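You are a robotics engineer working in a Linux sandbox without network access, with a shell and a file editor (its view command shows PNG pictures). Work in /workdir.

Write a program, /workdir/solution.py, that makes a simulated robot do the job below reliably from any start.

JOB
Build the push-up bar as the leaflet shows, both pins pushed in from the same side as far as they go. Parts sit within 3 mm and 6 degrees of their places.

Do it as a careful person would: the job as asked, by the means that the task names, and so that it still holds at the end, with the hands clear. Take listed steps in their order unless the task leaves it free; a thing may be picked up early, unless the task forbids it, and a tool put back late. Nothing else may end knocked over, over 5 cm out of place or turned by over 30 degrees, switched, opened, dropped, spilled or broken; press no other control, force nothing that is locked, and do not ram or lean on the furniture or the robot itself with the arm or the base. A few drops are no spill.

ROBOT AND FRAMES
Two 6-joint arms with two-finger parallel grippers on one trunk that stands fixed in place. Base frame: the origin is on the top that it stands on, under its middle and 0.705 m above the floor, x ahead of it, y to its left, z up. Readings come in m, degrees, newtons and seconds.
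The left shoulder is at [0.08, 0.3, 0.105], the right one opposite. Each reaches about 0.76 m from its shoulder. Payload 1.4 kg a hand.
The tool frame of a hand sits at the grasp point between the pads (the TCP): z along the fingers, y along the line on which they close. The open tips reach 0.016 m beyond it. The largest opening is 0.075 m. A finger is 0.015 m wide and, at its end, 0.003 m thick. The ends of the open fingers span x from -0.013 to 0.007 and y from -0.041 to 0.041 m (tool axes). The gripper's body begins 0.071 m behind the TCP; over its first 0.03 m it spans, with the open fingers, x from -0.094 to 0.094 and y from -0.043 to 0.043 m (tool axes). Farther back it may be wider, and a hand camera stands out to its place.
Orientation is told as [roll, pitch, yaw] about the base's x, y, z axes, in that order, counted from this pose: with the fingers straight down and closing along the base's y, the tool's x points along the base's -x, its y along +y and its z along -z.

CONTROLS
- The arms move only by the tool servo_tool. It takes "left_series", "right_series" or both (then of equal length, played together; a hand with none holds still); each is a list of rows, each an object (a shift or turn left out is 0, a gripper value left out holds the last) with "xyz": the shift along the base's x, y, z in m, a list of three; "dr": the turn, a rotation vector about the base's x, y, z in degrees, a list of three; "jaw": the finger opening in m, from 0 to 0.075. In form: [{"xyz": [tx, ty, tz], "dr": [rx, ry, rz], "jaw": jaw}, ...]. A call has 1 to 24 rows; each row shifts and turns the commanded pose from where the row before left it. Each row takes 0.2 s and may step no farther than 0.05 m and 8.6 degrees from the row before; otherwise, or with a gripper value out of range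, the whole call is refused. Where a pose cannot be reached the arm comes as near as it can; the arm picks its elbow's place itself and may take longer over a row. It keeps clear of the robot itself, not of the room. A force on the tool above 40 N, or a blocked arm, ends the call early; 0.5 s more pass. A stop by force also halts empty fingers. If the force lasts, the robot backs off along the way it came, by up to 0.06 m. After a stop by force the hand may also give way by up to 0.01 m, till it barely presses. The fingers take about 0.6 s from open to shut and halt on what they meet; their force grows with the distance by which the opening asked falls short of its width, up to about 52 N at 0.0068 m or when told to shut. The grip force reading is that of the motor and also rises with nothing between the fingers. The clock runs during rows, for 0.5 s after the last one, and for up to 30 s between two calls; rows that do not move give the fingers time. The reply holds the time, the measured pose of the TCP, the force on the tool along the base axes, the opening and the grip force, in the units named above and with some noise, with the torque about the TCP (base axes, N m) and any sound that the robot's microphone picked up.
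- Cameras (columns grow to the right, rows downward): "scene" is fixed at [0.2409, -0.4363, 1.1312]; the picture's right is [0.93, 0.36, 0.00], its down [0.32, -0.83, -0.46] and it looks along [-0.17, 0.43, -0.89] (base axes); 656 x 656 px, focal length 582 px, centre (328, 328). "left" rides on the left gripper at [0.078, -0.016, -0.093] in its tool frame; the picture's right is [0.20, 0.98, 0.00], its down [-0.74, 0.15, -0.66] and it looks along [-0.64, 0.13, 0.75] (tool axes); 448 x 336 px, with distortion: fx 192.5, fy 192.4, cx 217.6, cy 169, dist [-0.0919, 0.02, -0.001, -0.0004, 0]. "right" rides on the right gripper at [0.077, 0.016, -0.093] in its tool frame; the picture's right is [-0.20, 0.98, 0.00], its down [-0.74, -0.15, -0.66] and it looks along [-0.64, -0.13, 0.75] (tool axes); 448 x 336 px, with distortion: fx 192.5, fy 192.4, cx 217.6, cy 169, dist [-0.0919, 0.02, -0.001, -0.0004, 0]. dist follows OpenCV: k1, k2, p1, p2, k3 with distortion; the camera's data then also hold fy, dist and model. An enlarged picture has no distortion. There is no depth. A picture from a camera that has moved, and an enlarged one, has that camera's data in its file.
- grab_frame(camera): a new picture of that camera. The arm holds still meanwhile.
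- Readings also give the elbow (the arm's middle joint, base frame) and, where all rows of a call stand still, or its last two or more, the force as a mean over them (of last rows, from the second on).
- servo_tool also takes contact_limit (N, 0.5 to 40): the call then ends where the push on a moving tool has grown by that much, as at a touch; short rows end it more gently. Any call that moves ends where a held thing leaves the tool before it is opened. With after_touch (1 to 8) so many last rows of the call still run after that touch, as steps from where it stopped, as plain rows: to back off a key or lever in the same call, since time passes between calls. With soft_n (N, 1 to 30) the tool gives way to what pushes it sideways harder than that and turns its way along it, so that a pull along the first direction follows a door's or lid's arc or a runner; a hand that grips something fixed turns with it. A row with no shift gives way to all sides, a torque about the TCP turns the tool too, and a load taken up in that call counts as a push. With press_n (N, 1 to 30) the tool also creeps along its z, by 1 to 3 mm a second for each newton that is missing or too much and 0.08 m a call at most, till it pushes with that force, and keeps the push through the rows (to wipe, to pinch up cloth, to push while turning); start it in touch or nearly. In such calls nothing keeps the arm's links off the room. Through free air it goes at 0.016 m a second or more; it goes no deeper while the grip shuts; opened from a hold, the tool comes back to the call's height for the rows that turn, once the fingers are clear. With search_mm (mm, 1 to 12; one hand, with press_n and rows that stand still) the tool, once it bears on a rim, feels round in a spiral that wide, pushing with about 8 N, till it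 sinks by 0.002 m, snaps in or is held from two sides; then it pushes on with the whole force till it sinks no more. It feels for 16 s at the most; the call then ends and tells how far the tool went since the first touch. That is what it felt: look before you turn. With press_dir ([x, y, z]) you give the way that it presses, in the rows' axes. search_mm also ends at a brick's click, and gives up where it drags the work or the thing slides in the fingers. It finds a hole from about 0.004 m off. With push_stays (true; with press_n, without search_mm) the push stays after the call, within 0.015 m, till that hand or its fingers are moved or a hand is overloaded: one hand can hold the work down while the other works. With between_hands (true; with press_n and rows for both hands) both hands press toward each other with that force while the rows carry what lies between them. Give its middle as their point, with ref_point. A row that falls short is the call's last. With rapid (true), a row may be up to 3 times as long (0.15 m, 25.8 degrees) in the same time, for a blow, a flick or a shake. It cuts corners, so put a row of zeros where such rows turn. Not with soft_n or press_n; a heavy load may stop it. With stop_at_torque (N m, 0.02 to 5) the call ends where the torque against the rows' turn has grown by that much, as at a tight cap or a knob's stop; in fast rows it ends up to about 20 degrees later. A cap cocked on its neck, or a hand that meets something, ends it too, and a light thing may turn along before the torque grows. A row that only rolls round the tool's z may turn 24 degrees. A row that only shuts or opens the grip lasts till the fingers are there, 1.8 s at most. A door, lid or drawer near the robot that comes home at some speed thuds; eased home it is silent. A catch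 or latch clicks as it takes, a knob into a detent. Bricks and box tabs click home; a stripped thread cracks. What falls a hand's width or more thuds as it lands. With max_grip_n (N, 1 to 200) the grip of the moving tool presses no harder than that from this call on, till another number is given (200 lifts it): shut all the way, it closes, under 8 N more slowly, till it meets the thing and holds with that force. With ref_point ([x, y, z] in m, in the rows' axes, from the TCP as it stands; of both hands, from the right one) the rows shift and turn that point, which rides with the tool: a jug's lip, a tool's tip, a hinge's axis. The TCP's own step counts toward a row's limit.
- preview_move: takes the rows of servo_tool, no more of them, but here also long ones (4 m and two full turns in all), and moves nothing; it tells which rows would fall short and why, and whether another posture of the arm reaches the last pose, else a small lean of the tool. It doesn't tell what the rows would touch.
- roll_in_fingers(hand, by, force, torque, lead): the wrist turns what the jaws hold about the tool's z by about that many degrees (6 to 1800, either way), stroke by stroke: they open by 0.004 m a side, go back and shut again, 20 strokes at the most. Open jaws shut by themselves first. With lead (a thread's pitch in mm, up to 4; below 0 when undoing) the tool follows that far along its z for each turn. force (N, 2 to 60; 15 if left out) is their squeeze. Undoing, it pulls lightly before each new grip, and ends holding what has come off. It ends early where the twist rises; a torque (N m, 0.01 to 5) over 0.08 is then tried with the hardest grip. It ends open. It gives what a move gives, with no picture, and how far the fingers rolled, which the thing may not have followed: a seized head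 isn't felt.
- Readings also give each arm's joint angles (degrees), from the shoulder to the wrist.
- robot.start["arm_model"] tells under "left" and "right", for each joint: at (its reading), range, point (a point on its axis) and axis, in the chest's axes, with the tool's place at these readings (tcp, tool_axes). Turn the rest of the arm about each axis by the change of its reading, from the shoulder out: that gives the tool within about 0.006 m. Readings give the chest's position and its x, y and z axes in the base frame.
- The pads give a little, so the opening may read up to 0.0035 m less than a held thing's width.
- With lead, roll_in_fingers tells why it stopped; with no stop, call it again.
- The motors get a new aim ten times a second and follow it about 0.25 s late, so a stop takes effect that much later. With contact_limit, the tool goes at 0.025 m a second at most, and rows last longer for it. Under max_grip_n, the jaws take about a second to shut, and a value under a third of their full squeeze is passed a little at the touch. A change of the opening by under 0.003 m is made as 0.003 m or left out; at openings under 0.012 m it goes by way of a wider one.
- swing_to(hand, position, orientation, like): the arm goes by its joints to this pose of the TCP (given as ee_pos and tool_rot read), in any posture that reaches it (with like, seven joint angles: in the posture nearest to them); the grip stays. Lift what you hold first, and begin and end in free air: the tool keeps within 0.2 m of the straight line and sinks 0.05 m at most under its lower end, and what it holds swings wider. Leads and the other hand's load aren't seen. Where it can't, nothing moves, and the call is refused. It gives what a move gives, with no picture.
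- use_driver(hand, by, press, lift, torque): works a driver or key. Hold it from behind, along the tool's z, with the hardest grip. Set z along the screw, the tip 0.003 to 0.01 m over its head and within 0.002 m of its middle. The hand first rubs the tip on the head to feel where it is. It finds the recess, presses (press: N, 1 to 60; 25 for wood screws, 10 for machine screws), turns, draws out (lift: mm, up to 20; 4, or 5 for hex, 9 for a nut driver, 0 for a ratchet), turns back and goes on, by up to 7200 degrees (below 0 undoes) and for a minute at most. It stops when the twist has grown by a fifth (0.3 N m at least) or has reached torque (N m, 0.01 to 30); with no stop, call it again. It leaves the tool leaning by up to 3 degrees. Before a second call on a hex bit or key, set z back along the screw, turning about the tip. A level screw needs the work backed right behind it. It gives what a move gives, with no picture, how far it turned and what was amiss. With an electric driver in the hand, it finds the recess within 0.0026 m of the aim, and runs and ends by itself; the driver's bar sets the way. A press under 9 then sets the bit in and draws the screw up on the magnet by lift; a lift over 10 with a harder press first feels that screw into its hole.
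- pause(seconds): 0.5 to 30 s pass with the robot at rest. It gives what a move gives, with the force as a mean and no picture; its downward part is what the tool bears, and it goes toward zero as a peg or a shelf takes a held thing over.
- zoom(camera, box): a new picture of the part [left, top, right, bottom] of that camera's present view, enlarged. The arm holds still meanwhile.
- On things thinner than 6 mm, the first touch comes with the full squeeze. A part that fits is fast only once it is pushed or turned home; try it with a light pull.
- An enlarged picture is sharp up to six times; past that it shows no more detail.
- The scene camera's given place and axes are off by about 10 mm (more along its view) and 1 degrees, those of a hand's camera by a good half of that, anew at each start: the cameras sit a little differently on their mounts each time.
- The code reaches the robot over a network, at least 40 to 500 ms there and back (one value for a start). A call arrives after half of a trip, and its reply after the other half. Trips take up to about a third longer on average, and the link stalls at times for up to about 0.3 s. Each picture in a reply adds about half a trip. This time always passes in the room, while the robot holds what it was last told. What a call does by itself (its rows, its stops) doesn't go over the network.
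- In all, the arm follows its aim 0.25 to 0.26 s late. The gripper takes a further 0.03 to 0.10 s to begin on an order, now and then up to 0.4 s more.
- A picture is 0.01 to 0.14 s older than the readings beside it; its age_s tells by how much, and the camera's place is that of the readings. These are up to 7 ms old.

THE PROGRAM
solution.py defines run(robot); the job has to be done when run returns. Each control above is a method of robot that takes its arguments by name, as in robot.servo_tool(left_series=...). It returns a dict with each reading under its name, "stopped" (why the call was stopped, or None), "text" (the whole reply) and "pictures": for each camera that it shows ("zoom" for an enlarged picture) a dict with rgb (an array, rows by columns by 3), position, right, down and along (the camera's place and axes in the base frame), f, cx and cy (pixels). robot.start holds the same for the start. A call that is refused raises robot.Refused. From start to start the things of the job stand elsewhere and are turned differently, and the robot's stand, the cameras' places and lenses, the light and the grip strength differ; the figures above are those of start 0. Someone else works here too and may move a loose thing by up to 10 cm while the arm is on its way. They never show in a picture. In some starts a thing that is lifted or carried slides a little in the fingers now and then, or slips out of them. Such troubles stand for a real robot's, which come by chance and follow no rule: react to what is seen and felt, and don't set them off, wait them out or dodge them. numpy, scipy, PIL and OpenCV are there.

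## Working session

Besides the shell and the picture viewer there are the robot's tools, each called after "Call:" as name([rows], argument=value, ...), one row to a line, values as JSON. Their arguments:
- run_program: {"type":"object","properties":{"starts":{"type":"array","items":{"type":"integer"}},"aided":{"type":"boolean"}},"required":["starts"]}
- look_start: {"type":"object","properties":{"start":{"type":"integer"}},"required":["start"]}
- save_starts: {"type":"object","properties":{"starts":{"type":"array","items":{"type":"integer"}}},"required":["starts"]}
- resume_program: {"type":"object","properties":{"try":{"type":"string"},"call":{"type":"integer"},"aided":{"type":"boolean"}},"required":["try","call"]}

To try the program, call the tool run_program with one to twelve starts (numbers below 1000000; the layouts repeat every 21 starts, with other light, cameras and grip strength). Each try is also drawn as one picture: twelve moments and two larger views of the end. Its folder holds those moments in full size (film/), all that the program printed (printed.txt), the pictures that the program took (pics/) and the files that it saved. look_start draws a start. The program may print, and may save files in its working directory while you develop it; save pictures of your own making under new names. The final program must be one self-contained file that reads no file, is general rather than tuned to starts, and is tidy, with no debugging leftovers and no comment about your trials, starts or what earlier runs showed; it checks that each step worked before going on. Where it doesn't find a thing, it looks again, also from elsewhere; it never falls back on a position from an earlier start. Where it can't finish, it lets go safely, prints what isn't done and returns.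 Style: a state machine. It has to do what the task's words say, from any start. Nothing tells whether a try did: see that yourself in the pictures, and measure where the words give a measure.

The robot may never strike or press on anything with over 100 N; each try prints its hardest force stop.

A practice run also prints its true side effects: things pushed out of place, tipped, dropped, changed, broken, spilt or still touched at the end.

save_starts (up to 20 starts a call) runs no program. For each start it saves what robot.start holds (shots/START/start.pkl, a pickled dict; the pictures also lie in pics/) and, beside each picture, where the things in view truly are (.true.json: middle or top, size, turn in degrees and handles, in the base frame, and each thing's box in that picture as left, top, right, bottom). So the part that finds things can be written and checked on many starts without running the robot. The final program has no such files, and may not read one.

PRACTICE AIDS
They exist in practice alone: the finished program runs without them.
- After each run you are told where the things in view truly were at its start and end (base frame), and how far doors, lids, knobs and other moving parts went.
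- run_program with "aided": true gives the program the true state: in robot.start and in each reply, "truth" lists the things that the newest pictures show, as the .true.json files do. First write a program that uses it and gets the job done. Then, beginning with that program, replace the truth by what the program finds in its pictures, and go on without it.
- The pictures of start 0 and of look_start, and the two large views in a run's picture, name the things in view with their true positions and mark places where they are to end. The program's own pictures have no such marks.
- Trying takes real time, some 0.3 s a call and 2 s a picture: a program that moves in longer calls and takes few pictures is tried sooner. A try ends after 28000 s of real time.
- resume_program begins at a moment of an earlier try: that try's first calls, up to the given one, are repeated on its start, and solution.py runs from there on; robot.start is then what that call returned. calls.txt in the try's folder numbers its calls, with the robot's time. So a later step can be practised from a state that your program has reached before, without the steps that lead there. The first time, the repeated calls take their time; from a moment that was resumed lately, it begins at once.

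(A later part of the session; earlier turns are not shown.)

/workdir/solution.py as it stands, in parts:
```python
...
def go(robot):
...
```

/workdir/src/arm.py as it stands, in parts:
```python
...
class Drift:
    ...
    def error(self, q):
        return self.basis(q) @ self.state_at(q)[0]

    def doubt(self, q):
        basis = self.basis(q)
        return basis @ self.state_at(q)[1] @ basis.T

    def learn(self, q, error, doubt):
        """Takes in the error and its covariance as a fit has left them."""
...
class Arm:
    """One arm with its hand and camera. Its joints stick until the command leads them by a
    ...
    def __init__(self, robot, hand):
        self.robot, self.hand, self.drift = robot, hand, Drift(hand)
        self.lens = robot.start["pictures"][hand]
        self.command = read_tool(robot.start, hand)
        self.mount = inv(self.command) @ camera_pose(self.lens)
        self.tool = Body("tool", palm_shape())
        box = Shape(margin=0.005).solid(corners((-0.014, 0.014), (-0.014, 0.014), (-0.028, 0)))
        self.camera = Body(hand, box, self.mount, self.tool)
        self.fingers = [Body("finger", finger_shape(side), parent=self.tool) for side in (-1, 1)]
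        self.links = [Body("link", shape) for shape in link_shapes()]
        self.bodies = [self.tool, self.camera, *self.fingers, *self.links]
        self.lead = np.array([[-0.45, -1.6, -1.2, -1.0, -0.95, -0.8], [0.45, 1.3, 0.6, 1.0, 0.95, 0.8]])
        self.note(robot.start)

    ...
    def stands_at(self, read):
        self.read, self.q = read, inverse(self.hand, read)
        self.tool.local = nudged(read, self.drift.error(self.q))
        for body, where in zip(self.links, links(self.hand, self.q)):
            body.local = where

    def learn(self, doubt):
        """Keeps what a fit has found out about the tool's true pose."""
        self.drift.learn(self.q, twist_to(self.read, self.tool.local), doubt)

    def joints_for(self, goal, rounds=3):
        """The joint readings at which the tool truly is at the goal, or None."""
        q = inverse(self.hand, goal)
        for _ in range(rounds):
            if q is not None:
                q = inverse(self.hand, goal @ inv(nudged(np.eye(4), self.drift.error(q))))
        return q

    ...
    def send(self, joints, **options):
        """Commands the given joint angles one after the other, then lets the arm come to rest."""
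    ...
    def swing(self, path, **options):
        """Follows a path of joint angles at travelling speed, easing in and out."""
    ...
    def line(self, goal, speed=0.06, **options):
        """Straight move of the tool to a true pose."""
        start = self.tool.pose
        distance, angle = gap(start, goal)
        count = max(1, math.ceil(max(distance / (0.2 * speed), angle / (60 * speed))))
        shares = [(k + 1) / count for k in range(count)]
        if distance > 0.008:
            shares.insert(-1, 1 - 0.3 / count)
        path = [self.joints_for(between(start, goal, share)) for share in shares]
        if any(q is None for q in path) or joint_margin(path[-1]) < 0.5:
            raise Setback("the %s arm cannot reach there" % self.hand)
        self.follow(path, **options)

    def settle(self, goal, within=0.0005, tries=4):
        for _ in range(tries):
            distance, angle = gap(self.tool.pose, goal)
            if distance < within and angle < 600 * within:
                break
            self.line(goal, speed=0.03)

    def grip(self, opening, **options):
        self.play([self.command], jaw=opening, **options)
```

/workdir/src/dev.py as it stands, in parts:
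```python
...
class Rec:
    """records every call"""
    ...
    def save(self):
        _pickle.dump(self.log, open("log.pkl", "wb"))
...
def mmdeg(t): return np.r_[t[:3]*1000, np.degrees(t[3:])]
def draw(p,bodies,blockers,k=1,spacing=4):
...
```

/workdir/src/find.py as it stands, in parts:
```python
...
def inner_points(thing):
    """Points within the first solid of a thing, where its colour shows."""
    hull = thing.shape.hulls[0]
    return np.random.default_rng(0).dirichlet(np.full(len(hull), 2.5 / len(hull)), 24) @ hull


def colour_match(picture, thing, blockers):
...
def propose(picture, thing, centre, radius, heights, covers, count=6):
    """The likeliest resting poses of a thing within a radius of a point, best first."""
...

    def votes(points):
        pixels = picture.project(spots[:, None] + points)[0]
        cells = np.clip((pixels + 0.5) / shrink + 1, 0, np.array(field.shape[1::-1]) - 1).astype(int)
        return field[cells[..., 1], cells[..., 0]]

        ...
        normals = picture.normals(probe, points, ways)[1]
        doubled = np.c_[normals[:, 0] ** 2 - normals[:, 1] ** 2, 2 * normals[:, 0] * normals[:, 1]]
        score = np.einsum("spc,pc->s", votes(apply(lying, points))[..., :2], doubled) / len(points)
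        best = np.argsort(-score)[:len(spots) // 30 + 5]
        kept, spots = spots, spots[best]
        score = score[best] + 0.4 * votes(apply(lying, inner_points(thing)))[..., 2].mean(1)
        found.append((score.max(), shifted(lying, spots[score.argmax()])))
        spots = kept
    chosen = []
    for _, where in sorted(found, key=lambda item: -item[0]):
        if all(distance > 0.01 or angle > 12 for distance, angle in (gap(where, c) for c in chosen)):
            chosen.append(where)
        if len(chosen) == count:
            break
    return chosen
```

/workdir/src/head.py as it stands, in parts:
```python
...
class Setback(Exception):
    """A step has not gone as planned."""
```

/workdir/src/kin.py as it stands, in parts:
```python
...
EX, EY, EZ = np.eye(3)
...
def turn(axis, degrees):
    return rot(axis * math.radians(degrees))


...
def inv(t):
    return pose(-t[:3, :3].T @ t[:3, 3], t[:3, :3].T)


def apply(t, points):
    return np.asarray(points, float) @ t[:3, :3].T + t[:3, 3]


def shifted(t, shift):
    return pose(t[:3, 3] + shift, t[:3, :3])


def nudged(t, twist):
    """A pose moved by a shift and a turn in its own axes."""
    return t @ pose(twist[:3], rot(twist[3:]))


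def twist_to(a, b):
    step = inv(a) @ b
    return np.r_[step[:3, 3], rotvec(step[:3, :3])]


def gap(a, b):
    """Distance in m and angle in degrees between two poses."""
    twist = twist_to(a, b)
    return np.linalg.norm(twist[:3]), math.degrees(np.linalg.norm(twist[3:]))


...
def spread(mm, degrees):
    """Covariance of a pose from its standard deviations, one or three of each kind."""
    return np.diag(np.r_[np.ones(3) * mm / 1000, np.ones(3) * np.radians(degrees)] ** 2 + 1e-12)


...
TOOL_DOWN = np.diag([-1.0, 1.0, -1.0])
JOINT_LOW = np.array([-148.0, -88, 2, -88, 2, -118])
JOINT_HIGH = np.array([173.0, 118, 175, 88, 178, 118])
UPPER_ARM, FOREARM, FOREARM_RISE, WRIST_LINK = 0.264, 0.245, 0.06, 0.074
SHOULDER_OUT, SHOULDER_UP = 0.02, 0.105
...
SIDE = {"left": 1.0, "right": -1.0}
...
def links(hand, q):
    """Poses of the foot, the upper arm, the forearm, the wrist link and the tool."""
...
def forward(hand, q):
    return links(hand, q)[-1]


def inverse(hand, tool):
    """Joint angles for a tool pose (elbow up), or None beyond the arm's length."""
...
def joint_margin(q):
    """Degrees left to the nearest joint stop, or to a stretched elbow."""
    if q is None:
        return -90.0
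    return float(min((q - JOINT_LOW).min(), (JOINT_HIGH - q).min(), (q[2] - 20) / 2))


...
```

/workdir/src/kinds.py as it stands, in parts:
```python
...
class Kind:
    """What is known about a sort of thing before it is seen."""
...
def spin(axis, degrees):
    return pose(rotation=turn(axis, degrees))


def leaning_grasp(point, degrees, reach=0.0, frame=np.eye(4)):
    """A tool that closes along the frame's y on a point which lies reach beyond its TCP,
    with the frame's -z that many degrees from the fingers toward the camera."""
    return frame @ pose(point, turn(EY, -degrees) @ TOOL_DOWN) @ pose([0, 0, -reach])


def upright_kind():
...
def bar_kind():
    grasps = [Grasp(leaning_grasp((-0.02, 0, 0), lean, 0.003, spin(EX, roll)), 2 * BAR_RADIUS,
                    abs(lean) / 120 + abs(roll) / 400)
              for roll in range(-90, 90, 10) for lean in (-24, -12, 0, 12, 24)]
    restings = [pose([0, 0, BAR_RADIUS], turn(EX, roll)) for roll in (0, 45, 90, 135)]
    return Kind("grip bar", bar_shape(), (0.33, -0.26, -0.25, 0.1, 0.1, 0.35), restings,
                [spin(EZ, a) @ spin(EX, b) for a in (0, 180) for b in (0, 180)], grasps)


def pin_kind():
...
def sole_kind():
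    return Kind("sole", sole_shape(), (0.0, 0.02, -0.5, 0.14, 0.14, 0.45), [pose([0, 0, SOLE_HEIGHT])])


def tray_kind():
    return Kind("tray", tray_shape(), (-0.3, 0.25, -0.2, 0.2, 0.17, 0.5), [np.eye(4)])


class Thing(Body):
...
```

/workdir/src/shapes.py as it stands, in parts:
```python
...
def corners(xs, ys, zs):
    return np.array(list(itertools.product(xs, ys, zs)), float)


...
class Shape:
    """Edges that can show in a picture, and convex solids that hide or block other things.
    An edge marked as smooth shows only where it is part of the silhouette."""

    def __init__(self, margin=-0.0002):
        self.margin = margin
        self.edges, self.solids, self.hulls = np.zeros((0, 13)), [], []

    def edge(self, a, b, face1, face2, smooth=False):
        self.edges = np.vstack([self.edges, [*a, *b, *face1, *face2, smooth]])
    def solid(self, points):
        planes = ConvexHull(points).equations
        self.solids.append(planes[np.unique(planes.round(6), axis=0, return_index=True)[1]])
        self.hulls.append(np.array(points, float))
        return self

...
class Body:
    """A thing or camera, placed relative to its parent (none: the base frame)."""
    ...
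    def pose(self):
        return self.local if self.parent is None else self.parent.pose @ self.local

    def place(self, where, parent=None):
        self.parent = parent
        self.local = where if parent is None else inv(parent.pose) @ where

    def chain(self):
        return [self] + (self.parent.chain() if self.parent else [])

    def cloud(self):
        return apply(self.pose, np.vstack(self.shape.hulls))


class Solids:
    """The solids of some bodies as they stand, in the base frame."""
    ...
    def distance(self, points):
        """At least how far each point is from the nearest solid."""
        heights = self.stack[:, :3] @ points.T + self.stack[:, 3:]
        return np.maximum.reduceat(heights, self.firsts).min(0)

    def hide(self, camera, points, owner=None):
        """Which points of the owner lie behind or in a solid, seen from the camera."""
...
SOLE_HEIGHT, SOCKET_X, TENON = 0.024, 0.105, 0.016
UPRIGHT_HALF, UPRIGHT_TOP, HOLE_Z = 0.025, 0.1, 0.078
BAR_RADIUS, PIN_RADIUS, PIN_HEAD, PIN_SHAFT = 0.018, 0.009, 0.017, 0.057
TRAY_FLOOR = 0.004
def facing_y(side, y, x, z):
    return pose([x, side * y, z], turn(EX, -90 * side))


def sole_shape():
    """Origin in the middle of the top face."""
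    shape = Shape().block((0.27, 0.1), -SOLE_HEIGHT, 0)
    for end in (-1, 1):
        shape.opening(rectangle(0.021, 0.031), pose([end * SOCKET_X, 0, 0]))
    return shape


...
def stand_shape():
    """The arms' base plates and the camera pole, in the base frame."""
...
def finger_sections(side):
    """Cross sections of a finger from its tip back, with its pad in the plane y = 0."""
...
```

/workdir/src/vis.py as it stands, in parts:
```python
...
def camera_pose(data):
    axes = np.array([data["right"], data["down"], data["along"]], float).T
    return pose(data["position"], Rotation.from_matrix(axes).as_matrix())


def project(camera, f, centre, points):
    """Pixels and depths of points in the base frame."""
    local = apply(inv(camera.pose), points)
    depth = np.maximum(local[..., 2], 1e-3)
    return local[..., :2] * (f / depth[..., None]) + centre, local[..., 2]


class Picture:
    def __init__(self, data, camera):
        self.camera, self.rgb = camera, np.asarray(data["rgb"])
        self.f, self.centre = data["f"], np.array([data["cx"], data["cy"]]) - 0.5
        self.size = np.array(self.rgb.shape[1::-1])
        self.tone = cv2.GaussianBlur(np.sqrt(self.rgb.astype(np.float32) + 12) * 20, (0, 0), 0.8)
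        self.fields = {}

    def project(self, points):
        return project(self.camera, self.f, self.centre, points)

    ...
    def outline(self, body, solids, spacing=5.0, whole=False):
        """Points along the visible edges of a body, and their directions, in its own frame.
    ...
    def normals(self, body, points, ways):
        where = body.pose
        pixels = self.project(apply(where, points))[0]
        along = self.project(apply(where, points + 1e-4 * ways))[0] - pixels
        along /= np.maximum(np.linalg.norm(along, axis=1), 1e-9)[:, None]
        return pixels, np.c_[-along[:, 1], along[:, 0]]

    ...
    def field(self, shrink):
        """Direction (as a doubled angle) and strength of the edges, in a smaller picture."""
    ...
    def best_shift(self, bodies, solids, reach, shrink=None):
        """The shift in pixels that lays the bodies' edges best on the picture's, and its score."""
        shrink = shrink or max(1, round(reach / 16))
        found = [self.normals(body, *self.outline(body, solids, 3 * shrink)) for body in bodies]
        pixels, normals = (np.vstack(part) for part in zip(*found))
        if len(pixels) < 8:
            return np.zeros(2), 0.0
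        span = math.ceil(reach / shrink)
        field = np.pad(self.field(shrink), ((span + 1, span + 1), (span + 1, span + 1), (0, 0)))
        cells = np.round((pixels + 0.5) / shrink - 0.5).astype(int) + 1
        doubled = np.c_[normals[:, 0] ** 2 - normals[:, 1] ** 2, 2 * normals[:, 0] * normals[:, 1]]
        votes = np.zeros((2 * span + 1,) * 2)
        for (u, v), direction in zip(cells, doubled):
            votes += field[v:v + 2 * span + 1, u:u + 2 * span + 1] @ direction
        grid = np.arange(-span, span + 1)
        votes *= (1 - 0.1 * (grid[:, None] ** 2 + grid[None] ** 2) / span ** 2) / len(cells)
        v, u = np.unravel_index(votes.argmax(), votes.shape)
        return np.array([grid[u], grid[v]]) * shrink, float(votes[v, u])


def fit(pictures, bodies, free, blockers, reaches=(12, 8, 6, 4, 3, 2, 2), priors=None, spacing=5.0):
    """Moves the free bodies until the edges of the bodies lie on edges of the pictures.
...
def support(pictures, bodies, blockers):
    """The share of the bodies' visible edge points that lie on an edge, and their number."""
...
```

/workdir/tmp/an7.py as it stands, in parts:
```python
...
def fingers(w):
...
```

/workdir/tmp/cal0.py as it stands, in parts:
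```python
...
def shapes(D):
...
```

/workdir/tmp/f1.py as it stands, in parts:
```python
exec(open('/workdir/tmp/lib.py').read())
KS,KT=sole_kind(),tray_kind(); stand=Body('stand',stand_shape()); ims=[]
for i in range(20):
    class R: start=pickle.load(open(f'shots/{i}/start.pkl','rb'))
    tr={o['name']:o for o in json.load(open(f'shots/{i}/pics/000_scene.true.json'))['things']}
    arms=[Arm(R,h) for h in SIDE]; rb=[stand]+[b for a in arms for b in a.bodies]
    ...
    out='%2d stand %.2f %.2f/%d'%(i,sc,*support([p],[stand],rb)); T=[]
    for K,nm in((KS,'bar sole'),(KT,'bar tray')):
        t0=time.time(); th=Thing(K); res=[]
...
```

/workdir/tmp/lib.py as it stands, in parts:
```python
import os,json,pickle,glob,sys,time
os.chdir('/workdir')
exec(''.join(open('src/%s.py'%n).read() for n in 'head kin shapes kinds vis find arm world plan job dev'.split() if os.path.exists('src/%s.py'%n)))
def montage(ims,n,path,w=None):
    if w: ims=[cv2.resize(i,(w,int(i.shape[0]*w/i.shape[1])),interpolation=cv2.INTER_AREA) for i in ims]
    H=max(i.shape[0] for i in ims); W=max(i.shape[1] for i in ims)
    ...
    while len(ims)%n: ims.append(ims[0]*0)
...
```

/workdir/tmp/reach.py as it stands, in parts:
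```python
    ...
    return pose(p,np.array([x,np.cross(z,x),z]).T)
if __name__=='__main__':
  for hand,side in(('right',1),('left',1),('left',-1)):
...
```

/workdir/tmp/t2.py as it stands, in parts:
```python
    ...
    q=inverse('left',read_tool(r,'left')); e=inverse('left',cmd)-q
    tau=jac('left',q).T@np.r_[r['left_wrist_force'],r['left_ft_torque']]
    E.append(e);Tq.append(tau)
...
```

```bash
cd /workdir; python - <<'EOF'
s=open('src/find.py').read()
a=s.index("    def votes(points):"); b=s.index("    chosen = []")
s=s[:a]+'''    def votes(at, points):
        pixels = picture.project(at[:, None] + points)[0]
        cells = np.clip((pixels + 0.5) / shrink + 1, 0, np.array(field.shape[1::-1]) - 1).astype(int)
        return field[cells[..., 1], cells[..., 0]]

    patch = corners(*[np.linspace(-size / 3, size / 3, 4)] * 2, [0.01])
    spots = spots[votes(spots, patch)[..., 2].max(1) > 0.25]
    found, inside = [], inner_points(thing)
    yaws = np.arange(0, 360, math.degrees(1.5 * step / size)) if len(spots) else []
    for resting, yaw in itertools.product(thing.kind.restings, yaws):
        lying = spin(EZ, yaw) @ resting
        probe.local = shifted(lying, spots.mean(0))
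        points, ways = picture.outline(probe, Solids([probe]), size / pixel / 6, whole=True)
        direction = doubled(picture.normals(probe, points, ways)[1])
        score = np.einsum("spc,pc->s", votes(spots, apply(lying, points))[..., :2], direction) / len(points)
        best = np.argsort(-score)[:len(spots) // 30 + 5]
        score = score[best] + 0.4 * votes(spots[best], apply(lying, inside))[..., 2].mean(1)
        found.append((score.max(), shifted(lying, spots[best[score.argmax()]])))
'''+s[b:]
s=s.replace("""        if all(distance > 0.01 or angle > 12 for distance, angle in (gap(where, c) for c in chosen)):
""","""        if all(distance > 0.01 or angle > 12 for distance, angle in
               (gap(where, nearest_twin(thing.kind, other, where)) for other in chosen)):
""")
open('src/find.py','w').write(s)
s=open('src/vis.py').read()
s=s.replace('''        doubled = np.c_[normals[:, 0] ** 2 - normals[:, 1] ** 2, 2 * normals[:, 0] * normals[:, 1]]
''','').replace("zip(cells, doubled)","zip(cells, doubled(normals))")
s=s.replace('''class Picture:''','''def doubled(normals):
    """Directions with their angles doubled, so that opposite ones are alike."""
    return np.c_[normals[:, 0] ** 2 - normals[:, 1] ** 2, 2 * normals[:, 0] * normals[:, 1]]


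class Picture:''')
open('src/vis.py','w').write(s)
s=open('src/kinds.py').read()
s=s.replace('''def leaning_grasp(''','''def nearest_twin(kind, where, like):
    """Of the poses that look the same as where, the one turned least from like."""
    return max((where @ twin for twin in kind.twins), key=lambda t: (t[:3, :3] * like[:3, :3]).sum())


def leaning_grasp(''')
s=s.replace('''    return Kind("sole", sole_shape(), (0.0, 0.02, -0.5, 0.14, 0.14, 0.45), [pose([0, 0, SOLE_HEIGHT])])''','''    return Kind("sole", sole_shape(), (0.0, 0.02, -0.5, 0.14, 0.14, 0.45), [pose([0, 0, SOLE_HEIGHT])],
                [spin(EZ, 0), spin(EZ, 180)])''')
open('src/kinds.py','w').write(s)
s=open('src/arm.py').read()
s=s.replace('''        self.fingers = [''','''        self.hold = Body("hold", parent=self.tool)
        self.fingers = [''')
open('src/arm.py','w').write(s)
EOF
cat > src/world.py <<'EOF'

# -------------------------------------------------------------------- world

FLAT = spread((0.8, 0.8, 0.2), (0.05, 0.05, 0.3))
IN_FINGERS = spread((2.5, 1.5, 2.5), (1.2, 3.5, 1.2))
SEEN = 0.55


class World:
    """The robot and the things as they are believed to stand, kept in line with pictures."""

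    def __init__(self, robot):
        self.robot, self.chance = robot, np.random.default_rng(0)
        self.arms = {hand: Arm(robot, hand) for hand in SIDE}
        self.lens = robot.start["pictures"]["scene"]
        self.eye = Body("scene", local=camera_pose(self.lens))
        self.stand = Body("stand", stand_shape())
        self.sole, self.tray = Thing(sole_kind()), Thing(tray_kind())
        upright, pin = upright_kind(), pin_kind()
        self.parts = [Thing(upright, pose([x, 0.055, 0.021]), self.tray) for x in (-0.105, -0.035)]
        self.parts += [Thing(bar_kind(), pose([0, -0.055, TRAY_FLOOR + BAR_RADIUS]), self.tray)]
        self.parts += [Thing(pin, pose([x, 0.055, TRAY_FLOOR + PIN_SHAFT]), self.tray) for x in (0.04, 0.105)]
        self.known = set()

    def things(self):
        """The things whose places are known."""
        return [thing for thing in (self.sole, self.tray, *self.parts)
                if all(link in self.known for link in thing.chain() if isinstance(link, Thing))]

    def machine(self):
        return [self.stand, *self.arms["left"].bodies, *self.arms["right"].bodies]

    def blockers(self):
        return self.machine() + self.things()

    def zoom(self, points, arm=None):
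        """A picture of just these points, by the arm's camera or else the scene camera."""
        camera, lens = (arm.camera, arm.lens) if arm else (self.eye, self.lens)
        size = np.array(lens["rgb"].shape[1::-1])
        rays = np.clip(project(camera, 1.0, 0.0, points)[0], -1.4, 1.4)
        rays *= 1 + lens.get("dist", [0.0])[0] * (rays ** 2).sum(1, keepdims=True).clip(0, 1.5)
        pixels = np.clip(rays * lens["f"] + [lens["cx"], lens["cy"]], 0, size)
        low, high = pixels.min(0), pixels.max(0)
        span = np.floor(size * np.clip(1.15 * ((high - low) / size).max() + 0.03, 0.17, 1))
        corner = np.floor(np.clip((low + high - span) / 2, 0, size - span))
        box = [int(v) for v in (*corner, *(corner + span))]
        data = self.robot.zoom(camera=camera.name, box=box)["pictures"]["zoom"]
        if arm:
            arm.stands_at(camera_pose(data) @ inv(arm.mount))
        return Picture(data, camera)

    def overview(self):
        return Picture(self.robot.grab_frame(camera="scene")["pictures"]["scene"], self.eye)

    def match(self, pictures, groups, free, tries=8, blockers=None):
        """Fits the free bodies to the pictures from several starting points and keeps the best.
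        Every group of bodies counts the same, whatever its size."""
        blockers, order = blockers or self.blockers(), list(free)
        bodies = list(dict.fromkeys(itertools.chain(*groups)))
        priors = best = {body: body.local for body in free}
        top, doubts, repeats = -1.0, None, 0
        shaken = [body for body in order if free[body] is not FLAT] or order
        for attempt in range(tries):
            if attempt:
                body = shaken[attempt % len(shaken)]
                body.local = nudged(priors[body], 1.3 * self.chance.multivariate_normal(np.zeros(6), free[body]))
            found = fit(pictures, bodies, free, blockers, priors=priors, spacing=6.0)
            shares = [share for share, count in (support(pictures, group, blockers) for group in groups)
                      if count > 8]
            off = sum(twist @ np.linalg.solve(free[body], twist)
                      for body, twist in ((b, twist_to(priors[b], b.local)) for b in free))
            score = np.mean(shares or [0]) - 0.0015 * off
            repeats = 0 if score > top + 0.012 else repeats + (score > top - 0.012)
            if score > top:
                top, doubts, best = score, found, {body: body.local for body in free}
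            for body in free:
                body.local = best[body]
            if min(shares or [0]) > 0.88 or (top > 0.68 and repeats >= len(shaken) + 1):
                break
        return doubts

    def sees(self, pictures, *bodies):
        """Whether the pictures show the bodies where they are believed to be (None: not in view)."""
        share, count = support(pictures, bodies, self.blockers())
        return bool(share > SEEN) if count > 15 else None

    def look(self, arm, points, loose, helpers=()):
        """Takes pictures of the points and fits the hands, the sole, the tray and the loose bodies.
        Returns the pictures. A fit that they do not bear out is undone."""
        arms = [arm, *helpers]
        pictures = [self.zoom(points, each) for each in arms]
        if Solids(self.machine()).hide(self.eye, points).mean() < 0.75:
            pictures.append(self.zoom(points))
        things = self.things()
        free = {each.tool: each.drift.doubt(each.q) for each in arms}
        free.update({thing: FLAT for thing in (self.sole, self.tray) if thing in things})
        free.update(loose)
        groups = [[thing for thing in things if body in thing.chain()] for body in loose]
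        fixed = [thing for thing in things if arm.tool not in thing.chain()]
        before = {body: body.local for body in free}
        doubts = self.match(pictures, [fixed, *groups], free, 10 if arm.drift.q is not None else 30)
        for each, picture in zip(arms, pictures):
            if self.sees([picture], *fixed):
                each.learn(doubts[each.tool])
            else:
                each.tool.local = before[each.tool]
        for body in free:
            carried = [thing for thing in things if body in thing.chain()]
            if body.name != "tool" and not self.sees(pictures, *carried):
                body.local = before[body]
        return pictures

    def aim_scene_camera(self):
        """Corrects the scene camera's place by the arms' base plates."""
        picture, machine, prior = self.overview(), self.machine(), self.eye.local
        shift, _ = picture.best_shift([self.stand], Solids(machine), 0.045 * picture.f, 1)
        self.eye.local = nudged(prior, np.r_[0, 0, 0, shift[1], -shift[0], 0] / picture.f)
        fit([picture], [self.stand], {self.eye: spread((7, 7, 12), 0.7)}, machine, (4, 3, 2, 2),
            {self.eye: prior}, 3.0)
        if support([picture], [self.stand], machine)[0] < SEEN:
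            self.eye.local = prior
        return picture

    def aim_hand_camera(self, arm, pictures):
        """Corrects a hand camera's place on its mount by the fingers."""
        self.match(pictures, [arm.fingers], {arm.camera: spread(3.5, 0.5)}, 16, [arm.tool, *arm.fingers])
        if support(pictures, arm.fingers, [arm.tool, *arm.fingers])[0] < SEEN:
            arm.camera.local = arm.mount

    def find(self, thing, picture, centre, radius, arm=None):
        """Seeks a thing around a point of the picture, and makes sure of it in a closer one."""
        self.known.discard(thing)
        covers, was, parent = self.machine(), thing.pose, thing.parent
        small = thing in self.parts
        heights = [0, TRAY_FLOOR, SOLE_HEIGHT] if small else [0]
        play = spread(4, 6) if small else spread((6, 6, 0.1), (0.02, 0.02, 3))
        places = propose(picture, thing, centre, radius, heights, covers)
        if thing is self.tray:
            places += [where @ spin(EZ, 180) for where in places[:2]]
        self.known.add(thing)
        family, ranked = [other for other in self.things() if thing in other.chain()], []
        for where in places:
            thing.place(where)
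            fit([picture], family, {thing: play}, self.blockers(), (4, 3, 2, 2), spacing=3.0)
            ranked.append((support([picture], family, self.blockers())[0]
                           + 0.3 * colour_match(picture, thing, self.blockers()), thing.pose))
        for _, where in sorted(ranked, key=lambda item: -item[0])[:3]:
            thing.place(nearest_twin(thing.kind, where, was))
            closer = self.zoom(thing.cloud(), arm)
            self.match([closer], [family], {thing: play})
            if self.sees([closer], *family) and colour_match(closer, thing, self.blockers()) > 0.2:
                return closer
        thing.place(was, parent)
        self.known.discard(thing)
        return None

EOF
cat > src/plan.py <<'EOF'

# ----------------------------------------------------------------- planning

SPARE = 0.02            # how much wider than a part the fingers open
BACK_OFF = 0.055        # how far the hand stands back from a grasp


def hand_probes():
    """Balls that cover a shut hand: place, radius, the room wanted round them, and their finger."""
    rows = []
    for side in (-1, 1):
        sections = finger_sections(side)
        for a, b in zip(sections, sections[1:]):
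            for share, across in itertools.product((0, 0.34, 0.67), (0, 0.5)):
                ring = a + share * (b - a)
                for point in ring + across * (np.roll(ring, 1, 0) - ring):
                    rows.append([*point, 0, np.interp(point[2], [-0.05, 0, 0.01], [0.008, 0.003, 0.0015]), side])
    balls = [(corners(np.linspace(-0.082, 0, 5), np.linspace(-0.033, 0.033, 4), [-0.073]), 0.014),
             (corners([-0.044], [0], np.linspace(-0.11, -0.17, 3)), 0.032),
             (corners(np.linspace(0, 0.06, 4), [0], [-0.12]), 0.012),
             (corners([0.086], [-0.016, 0.016], [-0.104]), 0.02)]
    return np.array(rows + [[*point, radius, 0.012, 0] for points, radius in balls for point in points])


HAND_PROBES = hand_probes()
FOREARM_PROBES = corners(np.linspace(0, FOREARM, 7), [0], [FOREARM_RISE])
WRIST_PROBES = np.array([[0, 0, -0.035], [0.06, 0, -WRIST_LINK]])


@dataclass
class Seat:
    """Where a part is to go. It travels along way, and the last stretch of that lies in the fit."""
    name: str
    kind: Kind
    body: Body
    way: np.ndarray                 # in the seat's own frame
    depth: float = 0.0
    short: float = 0.0              # what is left to push when the fingers let go
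    part: Thing = None

    def back(self, distance):
        """The part's pose that far short of home."""
        return self.body.pose @ pose(-distance * self.way)


class Planner:
    """Rates poses of one arm among the things as they stand now: 1 is ample, below 0 impossible."""

    def __init__(self, world, arm, keep_out, moving=None):
        self.arm = arm
        others = [body for body in world.blockers() if body not in arm.bodies and body is not moving]
        self.room = Solids(others + keep_out)

    def rate_joints(self, q, tool, width, load=(), wanted=1.0):
        foot, upper, fore, wrist, _ = links(self.arm.hand, q)
        probes = HAND_PROBES
        hand = apply(tool, probes[:, :3] + np.outer(probes[:, 5], EY) * width / 2)
        points = np.vstack([hand, apply(fore, FOREARM_PROBES), apply(wrist, WRIST_PROBES),
                            apply(tool, np.reshape(load, (-1, 3)))])
        radii = np.r_[probes[:, 3], np.full(9, 0.04), np.zeros(len(load))]
        needs = np.r_[probes[:, 4], np.full(9, 0.012), np.full(len(load), 0.004)].clip(0.004 * (wanted - 1))
        clear = np.minimum(self.room.distance(points), points[:, 2]) - radii
        own = apply(inv(upper), hand)
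        own[:, 2] -= own[:, 2].clip(-SHOULDER_UP, UPPER_ARM)
        own_clear = (np.linalg.norm(own, axis=1) - probes[:, 3]).min() - 0.05
        return min(1.0, (clear / needs).min(), own_clear / 0.02, (joint_margin(q) - 2) / 8)

    def rate(self, tools, width, floor=0.0):
        """The worst rating of some poses; gives up once it is no better than the floor."""
        worst = 1.0
        for tool in tools:
            if tool[2, 2] > 0.3 or joint_margin(inverse(self.arm.hand, tool)) < -4:
                return -1.0
            q = self.arm.joints_for(tool, 1)
            worst = min(worst, -1.0 if q is None else self.rate_joints(q, tool, width))
            if worst <= floor:
                break
        return worst

    def best_twin(self, kind, grasp, places):
        """The twin with which a grasp serves best at all these places of a part, and its rating."""
        best = (-1.0, None)
        for twin in kind.twins:
            tools = [place @ twin @ grasp.pose for place in places]
            tilt = 0.25 * abs(tools[0][2, 1])
            if 1 - tilt > best[0]:
                tools.append(tools[0] @ pose([0, 0, -BACK_OFF]))
                rating = self.rate(tools, grasp.width + SPARE, max(best[0] + tilt, 0))
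                if rating > 0.15 and rating - tilt > best[0]:
                    best = (rating - tilt, twin)
        return best

    def pick(self, kind, where, grasp):
        return self.best_twin(kind, grasp, [where, shifted(where, 0.035 * EZ)])

    def put(self, seat, grasp):
        return self.best_twin(seat.kind, grasp, [seat.back(seat.short), seat.back(seat.depth + 0.02)])

    def route(self, goal, width, load=()):
        """Joint angles that lead to the goal, arching over whatever is in the way."""
        start, shares, best = self.arm.q, np.linspace(0, 1, 17)[1:], (-9.0, None)
        for lift, lead in itertools.product((0, 8, 16, 26, 38), (0.0, 0.12)):
            eased = np.clip((shares - lead) / (1 - 2 * lead), 0, 1)
            arch = np.minimum(1, np.minimum(shares, 1 - shares) / 0.25)
            path = start + np.outer(eased, goal - start) + np.outer(arch, [0, -lift, -0.2 * lift, 0, 0, 0])
            path = np.clip(path, JOINT_LOW + 2, JOINT_HIGH - 2)
            rating = min(self.rate_joints(q, nudged(forward(self.arm.hand, q), self.arm.drift.error(q)),
                                          width, load, 1 + 5 * height)
                         + max(0, (10 - joint_margin(q)) / 8)
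                         for q, height in zip(path[:-1], arch))
            best = max(best, (rating - lift / 200, path), key=lambda item: item[0])
            if rating > 0.95:
                break
        if best[0] < -0.2:
            raise Setback("no clear way for the %s arm" % self.arm.hand)
        return best[1]

    def viewpoints(self, point, distance=0.14):
        """Tool poses from which the hand's camera sees a point, the best first."""
        rated = []
        for yaw, lean, side in itertools.product(range(0, 360, 30), (0, 15, 30, 45), (-25, 0, 25)):
            frame = turn(EZ, yaw) @ turn(EY, -lean) @ turn(EX, side) @ TOOL_DOWN
            tool = pose(point - frame @ [0.01, 0, distance], frame)
            rated.append((self.rate([tool], 0.1) - lean / 200 - abs(side) / 200, tool))
        return [tool for rating, tool in sorted(rated, key=lambda item: -item[0]) if rating > 0.3]

EOF
cat > src/job.py <<'EOF'

# ------------------------------------------------------------ state machine

class State(enum.Enum):
    WAKE = enum.auto()
    SURVEY = enum.auto()
    CHOOSE = enum.auto()
    FETCH = enum.auto()
    CARRY = enum.auto()
    INSERT = enum.auto()
    LAY = enum.auto()
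    RELEASE = enum.auto()
    PUSH = enum.auto()
    INSPECT = enum.auto()
    RECOVER = enum.auto()
    GIVE_UP = enum.auto()
    DONE = enum.auto()


WORK_AREA = corners(np.linspace(0.12, 0.55, 8), np.linspace(-0.22, 0.38, 10), (0.01, 0.1))
IN_PLACE = spread((2, 2, 0.8), (2, 2, 2))


class Job:
    def __init__(self, robot):
        self.robot, self.world = robot, World(robot)
        self.arm, self.helper = self.world.arms["left"], self.world.arms["right"]
        self.keep_out = []
        self.seat = self.target = self.part = self.grasp = self.twin = None
        sole, kinds = self.world.sole, [part.kind for part in self.world.parts]
        self.seats = [Seat("upright", kinds[0], Body("seat", None, pose([x, 0, 0]), sole), -EZ, TENON)
                      for x in (-SOCKET_X, SOCKET_X)]
        self.seats += [Seat("grip bar", kinds[2], Body("seat", None, pose([0, 0, HOLE_Z]), sole), -EZ,
                            UPRIGHT_TOP - HOLE_Z + BAR_RADIUS)]
        self.seats += [Seat("pin", kinds[3], Body("seat", None, facing_y(-1, UPRIGHT_HALF, x, HOLE_Z), sole),
                            -EZ, PIN_SHAFT, 0.016) for x in (-SOCKET_X, SOCKET_X)]

    def run(self, state=State.WAKE):
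        while state is not State.DONE:
            state = self.step(state)

    def step(self, state):
        return getattr(self, state.name.lower())()

    # ---- helpers

    def holding(self):
        return self.part is not None and self.part.parent is self.arm.hold

    def planner(self, arm=None, moving=None):
        return Planner(self.world, arm or self.arm, self.keep_out, self.part if self.holding() else moving)

    def travel(self, goal, arm=None):
        """Takes an arm through free air to a tool pose or to joint angles."""
        arm = arm or self.arm
        q = goal if goal.ndim == 1 else arm.joints_for(goal)
        if joint_margin(q) < 1:
            raise Setback("the %s arm cannot reach there" % arm.hand)
        load = apply(inv(arm.tool.pose), self.part.cloud()) if self.holding() and arm is self.arm else ()
        arm.swing(self.planner(arm).route(q, arm.width, load))

    def park(self, arm):
        """Swings an arm outward, to where it hides least of the work from the scene camera."""
        def hidden(q):
            bodies = [Body("link", body.shape, where) for body, where
                      in zip([*arm.links, arm.tool], links(arm.hand, q))]
            return Solids(bodies).hide(self.world.eye, WORK_AREA).sum()
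        if arm is self.arm:
            choices = [[-bearing, -15, 90, 70, 90, 0] for bearing in (50, 70)]
        else:
            choices = [[-bearing, *rest, 90, 0] for bearing in (60, 45, 85) for rest in ([0, 90, 70], [30, 65, 55])]
        self.travel(min(np.array(choices, float), key=hidden), arm)

    def tool_at(self, where):
        """The tool pose that puts the held part at a pose."""
        return where @ self.twin @ inv(self.part.pose) @ self.arm.tool.pose

    # ---- states

    def wake(self):
        """Lifts both hands clear of the table and out of the scene camera's way."""
        for arm in (self.arm, self.helper):
            arm.swing([arm.q + [0, -4, -6, -2, 0, 0], arm.q + [0, -14, -8, -4, 0, 0]])
            tips = np.vstack([finger.cloud()[:24] for finger in arm.fingers])
            first = self.world.zoom(tips, arm)
            self.park(arm)
            tips = np.vstack([finger.cloud()[:24] for finger in arm.fingers])
            self.world.aim_hand_camera(arm, [first, self.world.zoom(tips, arm)])
        return State.SURVEY

    def survey(self):
        world = self.world
        picture = world.aim_scene_camera()
        closer = [world.find(thing, picture, WORK_AREA.mean(0), 0.42) for thing in (world.sole, world.tray)]
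        world.known.update(world.parts)
        if world.sole.pose[:3, 0] @ (world.tray.pose - world.sole.pose)[:3, 3] < 0:
            world.sole.local = world.sole.local @ spin(EZ, 180)
        free = {thing: spread((6, 6, 0.1), (0.02, 0.02, 1)) for thing in (world.sole, world.tray)}
        free.update({part: IN_PLACE for part in world.parts})
        free[world.eye] = spread((4, 4, 8), 0.4)
        fit([picture, *closer], [world.stand, *world.things()], free, world.blockers(), (6, 4, 3, 2, 2, 2))
        beyond = Shape().solid(corners((0.17, 0.6), (0.0, 0.6), (0, 0.22)))
        beyond.solid(corners((0.03, 0.6), (0.2, 0.6), (0, 0.2)))
        self.keep_out = [Body("other things", beyond, world.tray.pose)]
        return State.CHOOSE

    def choose(self):
        """Takes the leaflet's next step, and plans the grasp for it."""
        self.seat = next((seat for seat in self.seats if seat.part is None), None)
        if self.seat is None:
            return State.INSPECT
        used = [seat.part for seat in self.seats]
        self.part = next(part for part in self.world.parts if part.kind is self.seat.kind and part not in used)
        planner, kind, where = self.planner(moving=self.part), self.part.kind, self.part.pose
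        picks = [(planner.pick(kind, where, grasp), planner.put(self.seat, grasp), grasp) for grasp in kind.grasps]
        rated = [(min(pick[0], put[0]) - grasp.cost, pick[1], grasp, self.seat) for pick, put, grasp in picks
                 if pick[1] is not None and put[1] is not None]
        if not rated:
            takes = sorted((item for item in picks if item[0][1] is not None), key=lambda item: item[2].cost - item[0][0])
            gives = sorted((item for item in picks if item[1][1] is not None), key=lambda item: item[2].cost - item[1][0])
            for spot in self.spots(kind):
                again = max([min(put[0], planner.pick(kind, spot.body.pose, grasp)[0]) - grasp.cost
                             for _, put, grasp in gives[:3]], default=-1)
                for pick, _, grasp in takes[:8] if again > -0.3 else []:
                    rating, twin = planner.put(spot, grasp)
                    if twin is not None:
                        rated.append((min(pick[0], rating) - grasp.cost + again, pick[1], grasp, spot))
        if not rated:
            raise Setback("no way to bring the %s to its place" % kind.name)
        _, twin, self.grasp, self.target = max(rated, key=lambda item: item[0])
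        self.part.local = self.part.local @ twin
        return State.FETCH

    def spots(self, kind):
        """Places in the tray where a part can be laid down to be gripped anew."""
        spots = []
        for x, yaw in itertools.product((-0.03, 0.04), range(0, 360, 30)):
            lying = spin(EZ, yaw) @ kind.restings[0]
            middle = apply(lying, np.vstack(kind.shape.hulls)).mean(0)
            local = shifted(lying, [x - middle[0], -0.04 - middle[1], TRAY_FLOOR + 0.0005])
            spots.append(Seat("tray", kind, Body("spot", None, local, self.world.tray), -local[2, :3]))
        return spots

    def fetch(self):
        world, arm, part, grasp = self.world, self.arm, self.part, self.grasp
        if abs(arm.width - grasp.width - SPARE) > 0.004:
            arm.grip(grasp.width + SPARE)
        if arm.drift.q is None:
            self.travel(self.planner().viewpoints(part.pose[:3, 3] + 0.05 * EZ)[0])
            world.look(arm, world.tray.cloud(), {})
        self.travel(part.pose @ grasp.pose @ pose([0, 0, -BACK_OFF]))
        for back in (0.02, 0.0):
            around = np.vstack([part.cloud(), part.pose[:3, 3] + corners(*[(-0.04, 0.04)] * 3)])
            pictures = world.look(arm, around, {part: IN_PLACE})
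            if not world.sees(pictures, part):
                raise Setback("the %s is not where it was" % part.name)
            arm.line(part.pose @ grasp.pose @ pose([0, 0, -back]))
        arm.settle(part.pose @ grasp.pose, 0.0012, 2)
        arm.grip(0.0)
        if abs(arm.width - grasp.width) > 0.006:
            raise Setback("the fingers did not close on the %s" % part.name)
        arm.hold.local, part.parent, part.local = np.eye(4), arm.hold, inv(grasp.pose)
        arm.line(shifted(arm.tool.pose, 0.038 * EZ), free=False)
        return State.CARRY

    def sight(self):
        """Looks at the held part and at the place where it is to go."""
        world, part, seat = self.world, self.part, self.target
        points = np.vstack([part.cloud(), apply(seat.back(seat.depth), np.vstack(part.shape.hulls)),
                            apply(seat.back(seat.depth), part.shape.hulls[-1].mean(0)) + corners(*[(-0.025, 0.025)] * 3)])
        pictures = world.look(self.arm, points, {self.arm.hold: IN_FINGERS})
        if not world.sees(pictures, part):
            raise Setback("the %s is not seen in the fingers" % part.name)
        return pictures

    def carry(self):
        seat = self.target
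        rating, self.twin = self.planner().put(seat, self.grasp)
        if self.twin is None:
            raise Setback("the place of the %s is out of reach" % self.part.name)
        self.travel(self.tool_at(seat.back(seat.depth + 0.03)))
        self.sight()
        return State.INSERT if seat is self.seat else State.LAY

    def miss(self):
        """How the held part stands to its seat, in the seat's axes."""
        return twist_to(self.target.body.pose, self.part.pose @ inv(self.twin))

    def insert(self):
        arm, seat, aim = self.arm, self.target, np.zeros(3)
        for attempt in range(8):
            arm.line(self.tool_at(seat.back(seat.depth + 0.012)))
            self.sight()
            arm.line(self.tool_at(seat.back(seat.depth - 0.007) @ pose(aim)), 0.04, free=False)
            miss = self.miss()
            print("  peck", attempt, mmdeg(miss), "aim", aim * 1000, arm.reply["left_wrist_force"])
            if miss[2] < seat.depth - 0.0035:
                break
            self.sight()
            print("   seen", mmdeg(self.miss()))
            aim[:2] -= 0.6 * self.miss()[:2]
        else:
            raise Setback("the %s does not go in" % self.part.name)
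        for beyond in (0.002, 0.008, 0.02):
            arm.line(self.tool_at(seat.back(seat.short - beyond)), 0.04, free=False)
            print("  push", mmdeg(self.miss()), arm.reply["left_wrist_force"])
            if self.miss()[2] < seat.short + 0.001:
                break
        self.sight()
        print("   seen", mmdeg(self.miss()))
        return State.RELEASE

    def lay(self):
        self.arm.line(self.tool_at(self.target.back(0.01)))
        self.sight()
        self.arm.line(self.tool_at(self.target.back(-0.001)), 0.03, free=False)
        return State.RELEASE

    def release(self):
        world, arm, part, seat = self.world, self.arm, self.part, self.target
        arm.send([arm.q + arm.lead.mean(0)])
        arm.grip(self.grasp.width + SPARE)
        part.place(seat.back(max(0, -seat.way @ self.miss()[:3]) if seat.short else 0), seat.body.parent)
        arm.line(arm.tool.pose @ pose([0, 0, -BACK_OFF]))
        pictures = world.look(arm, np.vstack([part.cloud(), part.pose[:3, 3] + corners(*[(-0.04, 0.04)] * 3)]), {part: IN_PLACE})
        print("  released", world.sees(pictures, part), mmdeg(twist_to(seat.body.pose, part.pose)))
        if seat is self.seat:
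            seat.part = part
        return State.PUSH if seat.short else State.CHOOSE

    def push(self):
        return State.CHOOSE

    def inspect(self):
        self.park(self.arm)
        return State.DONE


def run(robot):
    Job(robot).run()
EOF
cat > src/devrun.py <<'EOF'

# ---------------------------------------------------------------- dev run
import sys as _sys, types as _types, os as _os
_m=_types.ModuleType('_sol'); _sys.modules['_sol']=_m
for _k,_v in list(globals().items()):
    if isinstance(_v,type) and _v.__module__==__name__: _v.__module__='_sol'; setattr(_m,_k,_v)
class _P(_pickle.Pickler):
    def persistent_id(self,o): return 'robot' if isinstance(o,Rec) else None
_N=[0]; _REC=[None]
def _n(): return _N[0]+len(_REC[0].log)-1
_look=World.look
def _look2(self,arm,points,loose,helpers=()):
    t0=_time.process_time(); b4={b:b.local for b in [*loose,self.sole,self.tray]}; e0=arm.drift.error(arm.q); q0=arm.q
    ps=_look(self,arm,points,loose,helpers); bl=self.blockers(); th=self.things()
    s='   look#%d'%_n()
    for p in ps: s+=' [%s f%d'%(p.camera.name[0],p.f)+''.join(' %s %.2f/%d'%(t.name[:3],*r) for t in th for r in [support([p],[t],bl)] if r[1]>12)+']'
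    s+=' dtool %s'%mmdeg(arm.drift.error(arm.q)-e0)
    for b in b4:
        d=mmdeg(twist_to(b4[b],b.local))
        if np.abs(d).max()>.3: s+=' d%s %s'%(b.name[:4],d)
    print(s.replace('  ',' '),'%.1fs'%(_time.process_time()-t0))
    ims=[draw(p,th,bl) for p in ps]; H=max(i.shape[0] for i in ims)
    cv2.imwrite('look_%03d.jpg'%_n(),np.hstack([cv2.resize(i,(i.shape[1]*H//i.shape[0],H)) for i in ims]))
    return ps
World.look=_look2
_step=Job.step
def _step2(self,state):
    _P(open('ck_%03d_%s.pkl'%(_n(),state.name),'wb')).dump((self,state.name)); t0=_time.process_time()
    print('%s #%d t=%.0f'%(state.name,_n(),self.arm.reply['clock']))
    new=_step(self,state)
    if state is State.CHOOSE and new is State.FETCH:
        T=self.part.pose@self.grasp.pose; print('  plan',self.part.name,'->',self.target.name,'z in part',self.grasp.pose[:3,2],'q',inverse('left',T).round(),'%.1fs'%(_time.process_time()-t0))
    if state is State.WAKE: print('  mounts',[mmdeg(twist_to(a.mount,a.camera.local)) for a in self.world.arms.values()])
    if state is State.SURVEY: print('  ',[(t.name,(t.pose[:3,3]*1000).round(1),round(math.degrees(math.atan2(t.pose[1,0],t.pose[0,0])),1)) for t in (self.world.sole,self.world.tray)])
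    return new
Job.step=_step2
def run(robot):
    robot=Rec(robot); _REC[0]=robot
    try:
        if RESUME and robot.start['clock']>0:
            class U(_pickle.Unpickler):
                def persistent_load(self,i): return robot
            job,state=U(open(RESUME,'rb')).load(); _N[0]=int(RESUME.split('ck_')[1][:3]); state=State[state]
            if 'patch' in globals(): state=patch(job,state)
            job.run(state)
        else: Job(robot).run()
    finally: robot.save()
EOF
cat > mk.sh <<'EOF'
#!/bin/bash
# mk.sh [checkpoint] [extra.py]
cd /workdir/src; (cat head.py kin.py shapes.py kinds.py vis.py find.py arm.py world.py plan.py job.py dev.py devrun.py; echo "RESUME='${1:+/workdir/$1}'"; [ -n "$2" ] && cat $2) > ../solution.py; cd ..; python -c "import solution"
EOF
chmod +x mk.sh; sed -i 's/        self.known = set()/        self.known = set(self.parts)/' src/world.py; sed -i '/world.known.update(world.parts)/d' src/job.py; ./mk.sh
cat > tmp/p1.py <<'EOF'
exec(open('/workdir/tmp/lib.py').read())
def setup(i,shift=(0,0)):
    class R: start=pickle.load(open(f'shots/{i}/start.pkl','rb'))
    tr={o['name']:o for o in json.load(open(f'shots/{i}/pics/000_scene.true.json'))['things']}
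    j=Job(R); w=j.world
    w.sole.local=pose(np.r_[np.add(tr['bar sole']['centre'][:2],shift),.024],turn(EZ,tr['bar sole']['yaw'])); w.tray.local=pose(tr['bar tray']['centre'][:2]+[0],turn(EZ,tr['bar tray']['yaw']))
    w.known|={w.sole,w.tray}
    j.helper.stands_at(forward('right',np.array([-60,0,90,70,90,0.]))); j.arm.stands_at(forward('left',np.array([-50,-15,90,70,90,0.])))
    beyond = Shape().solid(corners((0.17, 0.6), (0.0, 0.6), (0, 0.22))).solid(corners((0.03, 0.6), (0.2, 0.6), (0, 0.2)))
    j.keep_out=[Body('o',beyond,w.tray.pose)]
    return j
def lean(g): return round(math.degrees(math.atan2(-g.pose[2,0],-g.pose[2,2])))
if __name__=='__main__':
  print(forward('left',np.array([-50,-15,90,70,90,0.]))[:3,3],forward('right',np.array([-60,0,90,70,90,0.]))[:3,3],forward('right',np.array([-60,30,65,55,90,0.]))[:3,3])
  for i in map(int,sys.argv[1:]):
    j=setup(i); t0=time.time(); out='%2d'%i
    while True:
        try:
            if j.choose() is State.INSPECT: break
        except Setback as e: out+=' FAIL %s'%e; break
        pl=j.planner(moving=j.part); r,tw=pl.put(j.target,j.grasp); r0=pl.pick(j.part.kind,j.part.pose,j.grasp)[0]
        out+=' | %s%s %d %.1f %.1f'%(j.part.name[:3],'' if j.target is j.seat else '*',lean(j.grasp),r0,r)
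        j.part.place(j.target.body.pose,j.target.body.parent)
        if j.target is j.seat: j.seat.part=j.part
    print(out,'%.0fs'%(time.time()-t0))
EOF
python tmp/p1.py 0 1 2 3 7 10
```

```text
[0.24 0.51 0.26] [ 0.21 -0.56  0.19] [ 0.3  -0.72  0.14]
 0 | upr 27 1.0 1.0 | upr 27 1.0 1.0 | gri 24 1.0 1.0 | pin* 60 1.0 1.0 | pin 111 1.0 0.9 | pin* 60 1.0 1.0 | pin 104 1.0 1.0 3s
 1 | upr 27 1.0 1.0 | upr 18 1.0 1.0 | gri 24 1.0 1.0 | pin* 60 1.0 1.0 | pin 90 1.0 0.9 | pin* 60 1.0 1.0 | pin 97 0.8 0.9 3s
 2 | upr 27 1.0 1.0 | upr 27 1.0 1.0 | gri 24 1.0 1.0 | pin* 60 1.0 0.8 | pin 90 1.0 0.9 | pin* 60 1.0 0.8 | pin 97 0.9 1.0 3s
 3 | upr 27 1.0 1.0 | upr 27 1.0 1.0 | gri* 0 1.0 1.0 | gri 0 0.2 1.0 | pin* 60 1.0 0.6 | pin 111 1.0 1.0 | pin* -52 1.0 0.9 | pin 111 1.0 1.0 5s
 7 | upr 27 1.0 1.0 | upr 27 1.0 1.0 | gri 24 1.0 1.0 | pin* 60 1.0 1.0 | pin 97 1.0 0.9 | pin* 60 1.0 1.0 | pin 104 1.0 1.0 3s
10 | upr 27 1.0 1.0 | upr 27 1.0 1.0 | gri 24 1.0 0.6 | pin* 60 1.0 0.6 | pin 97 1.0 0.9 | pin* 60 1.0 0.6 | pin 104 0.8 1.0 3s
```

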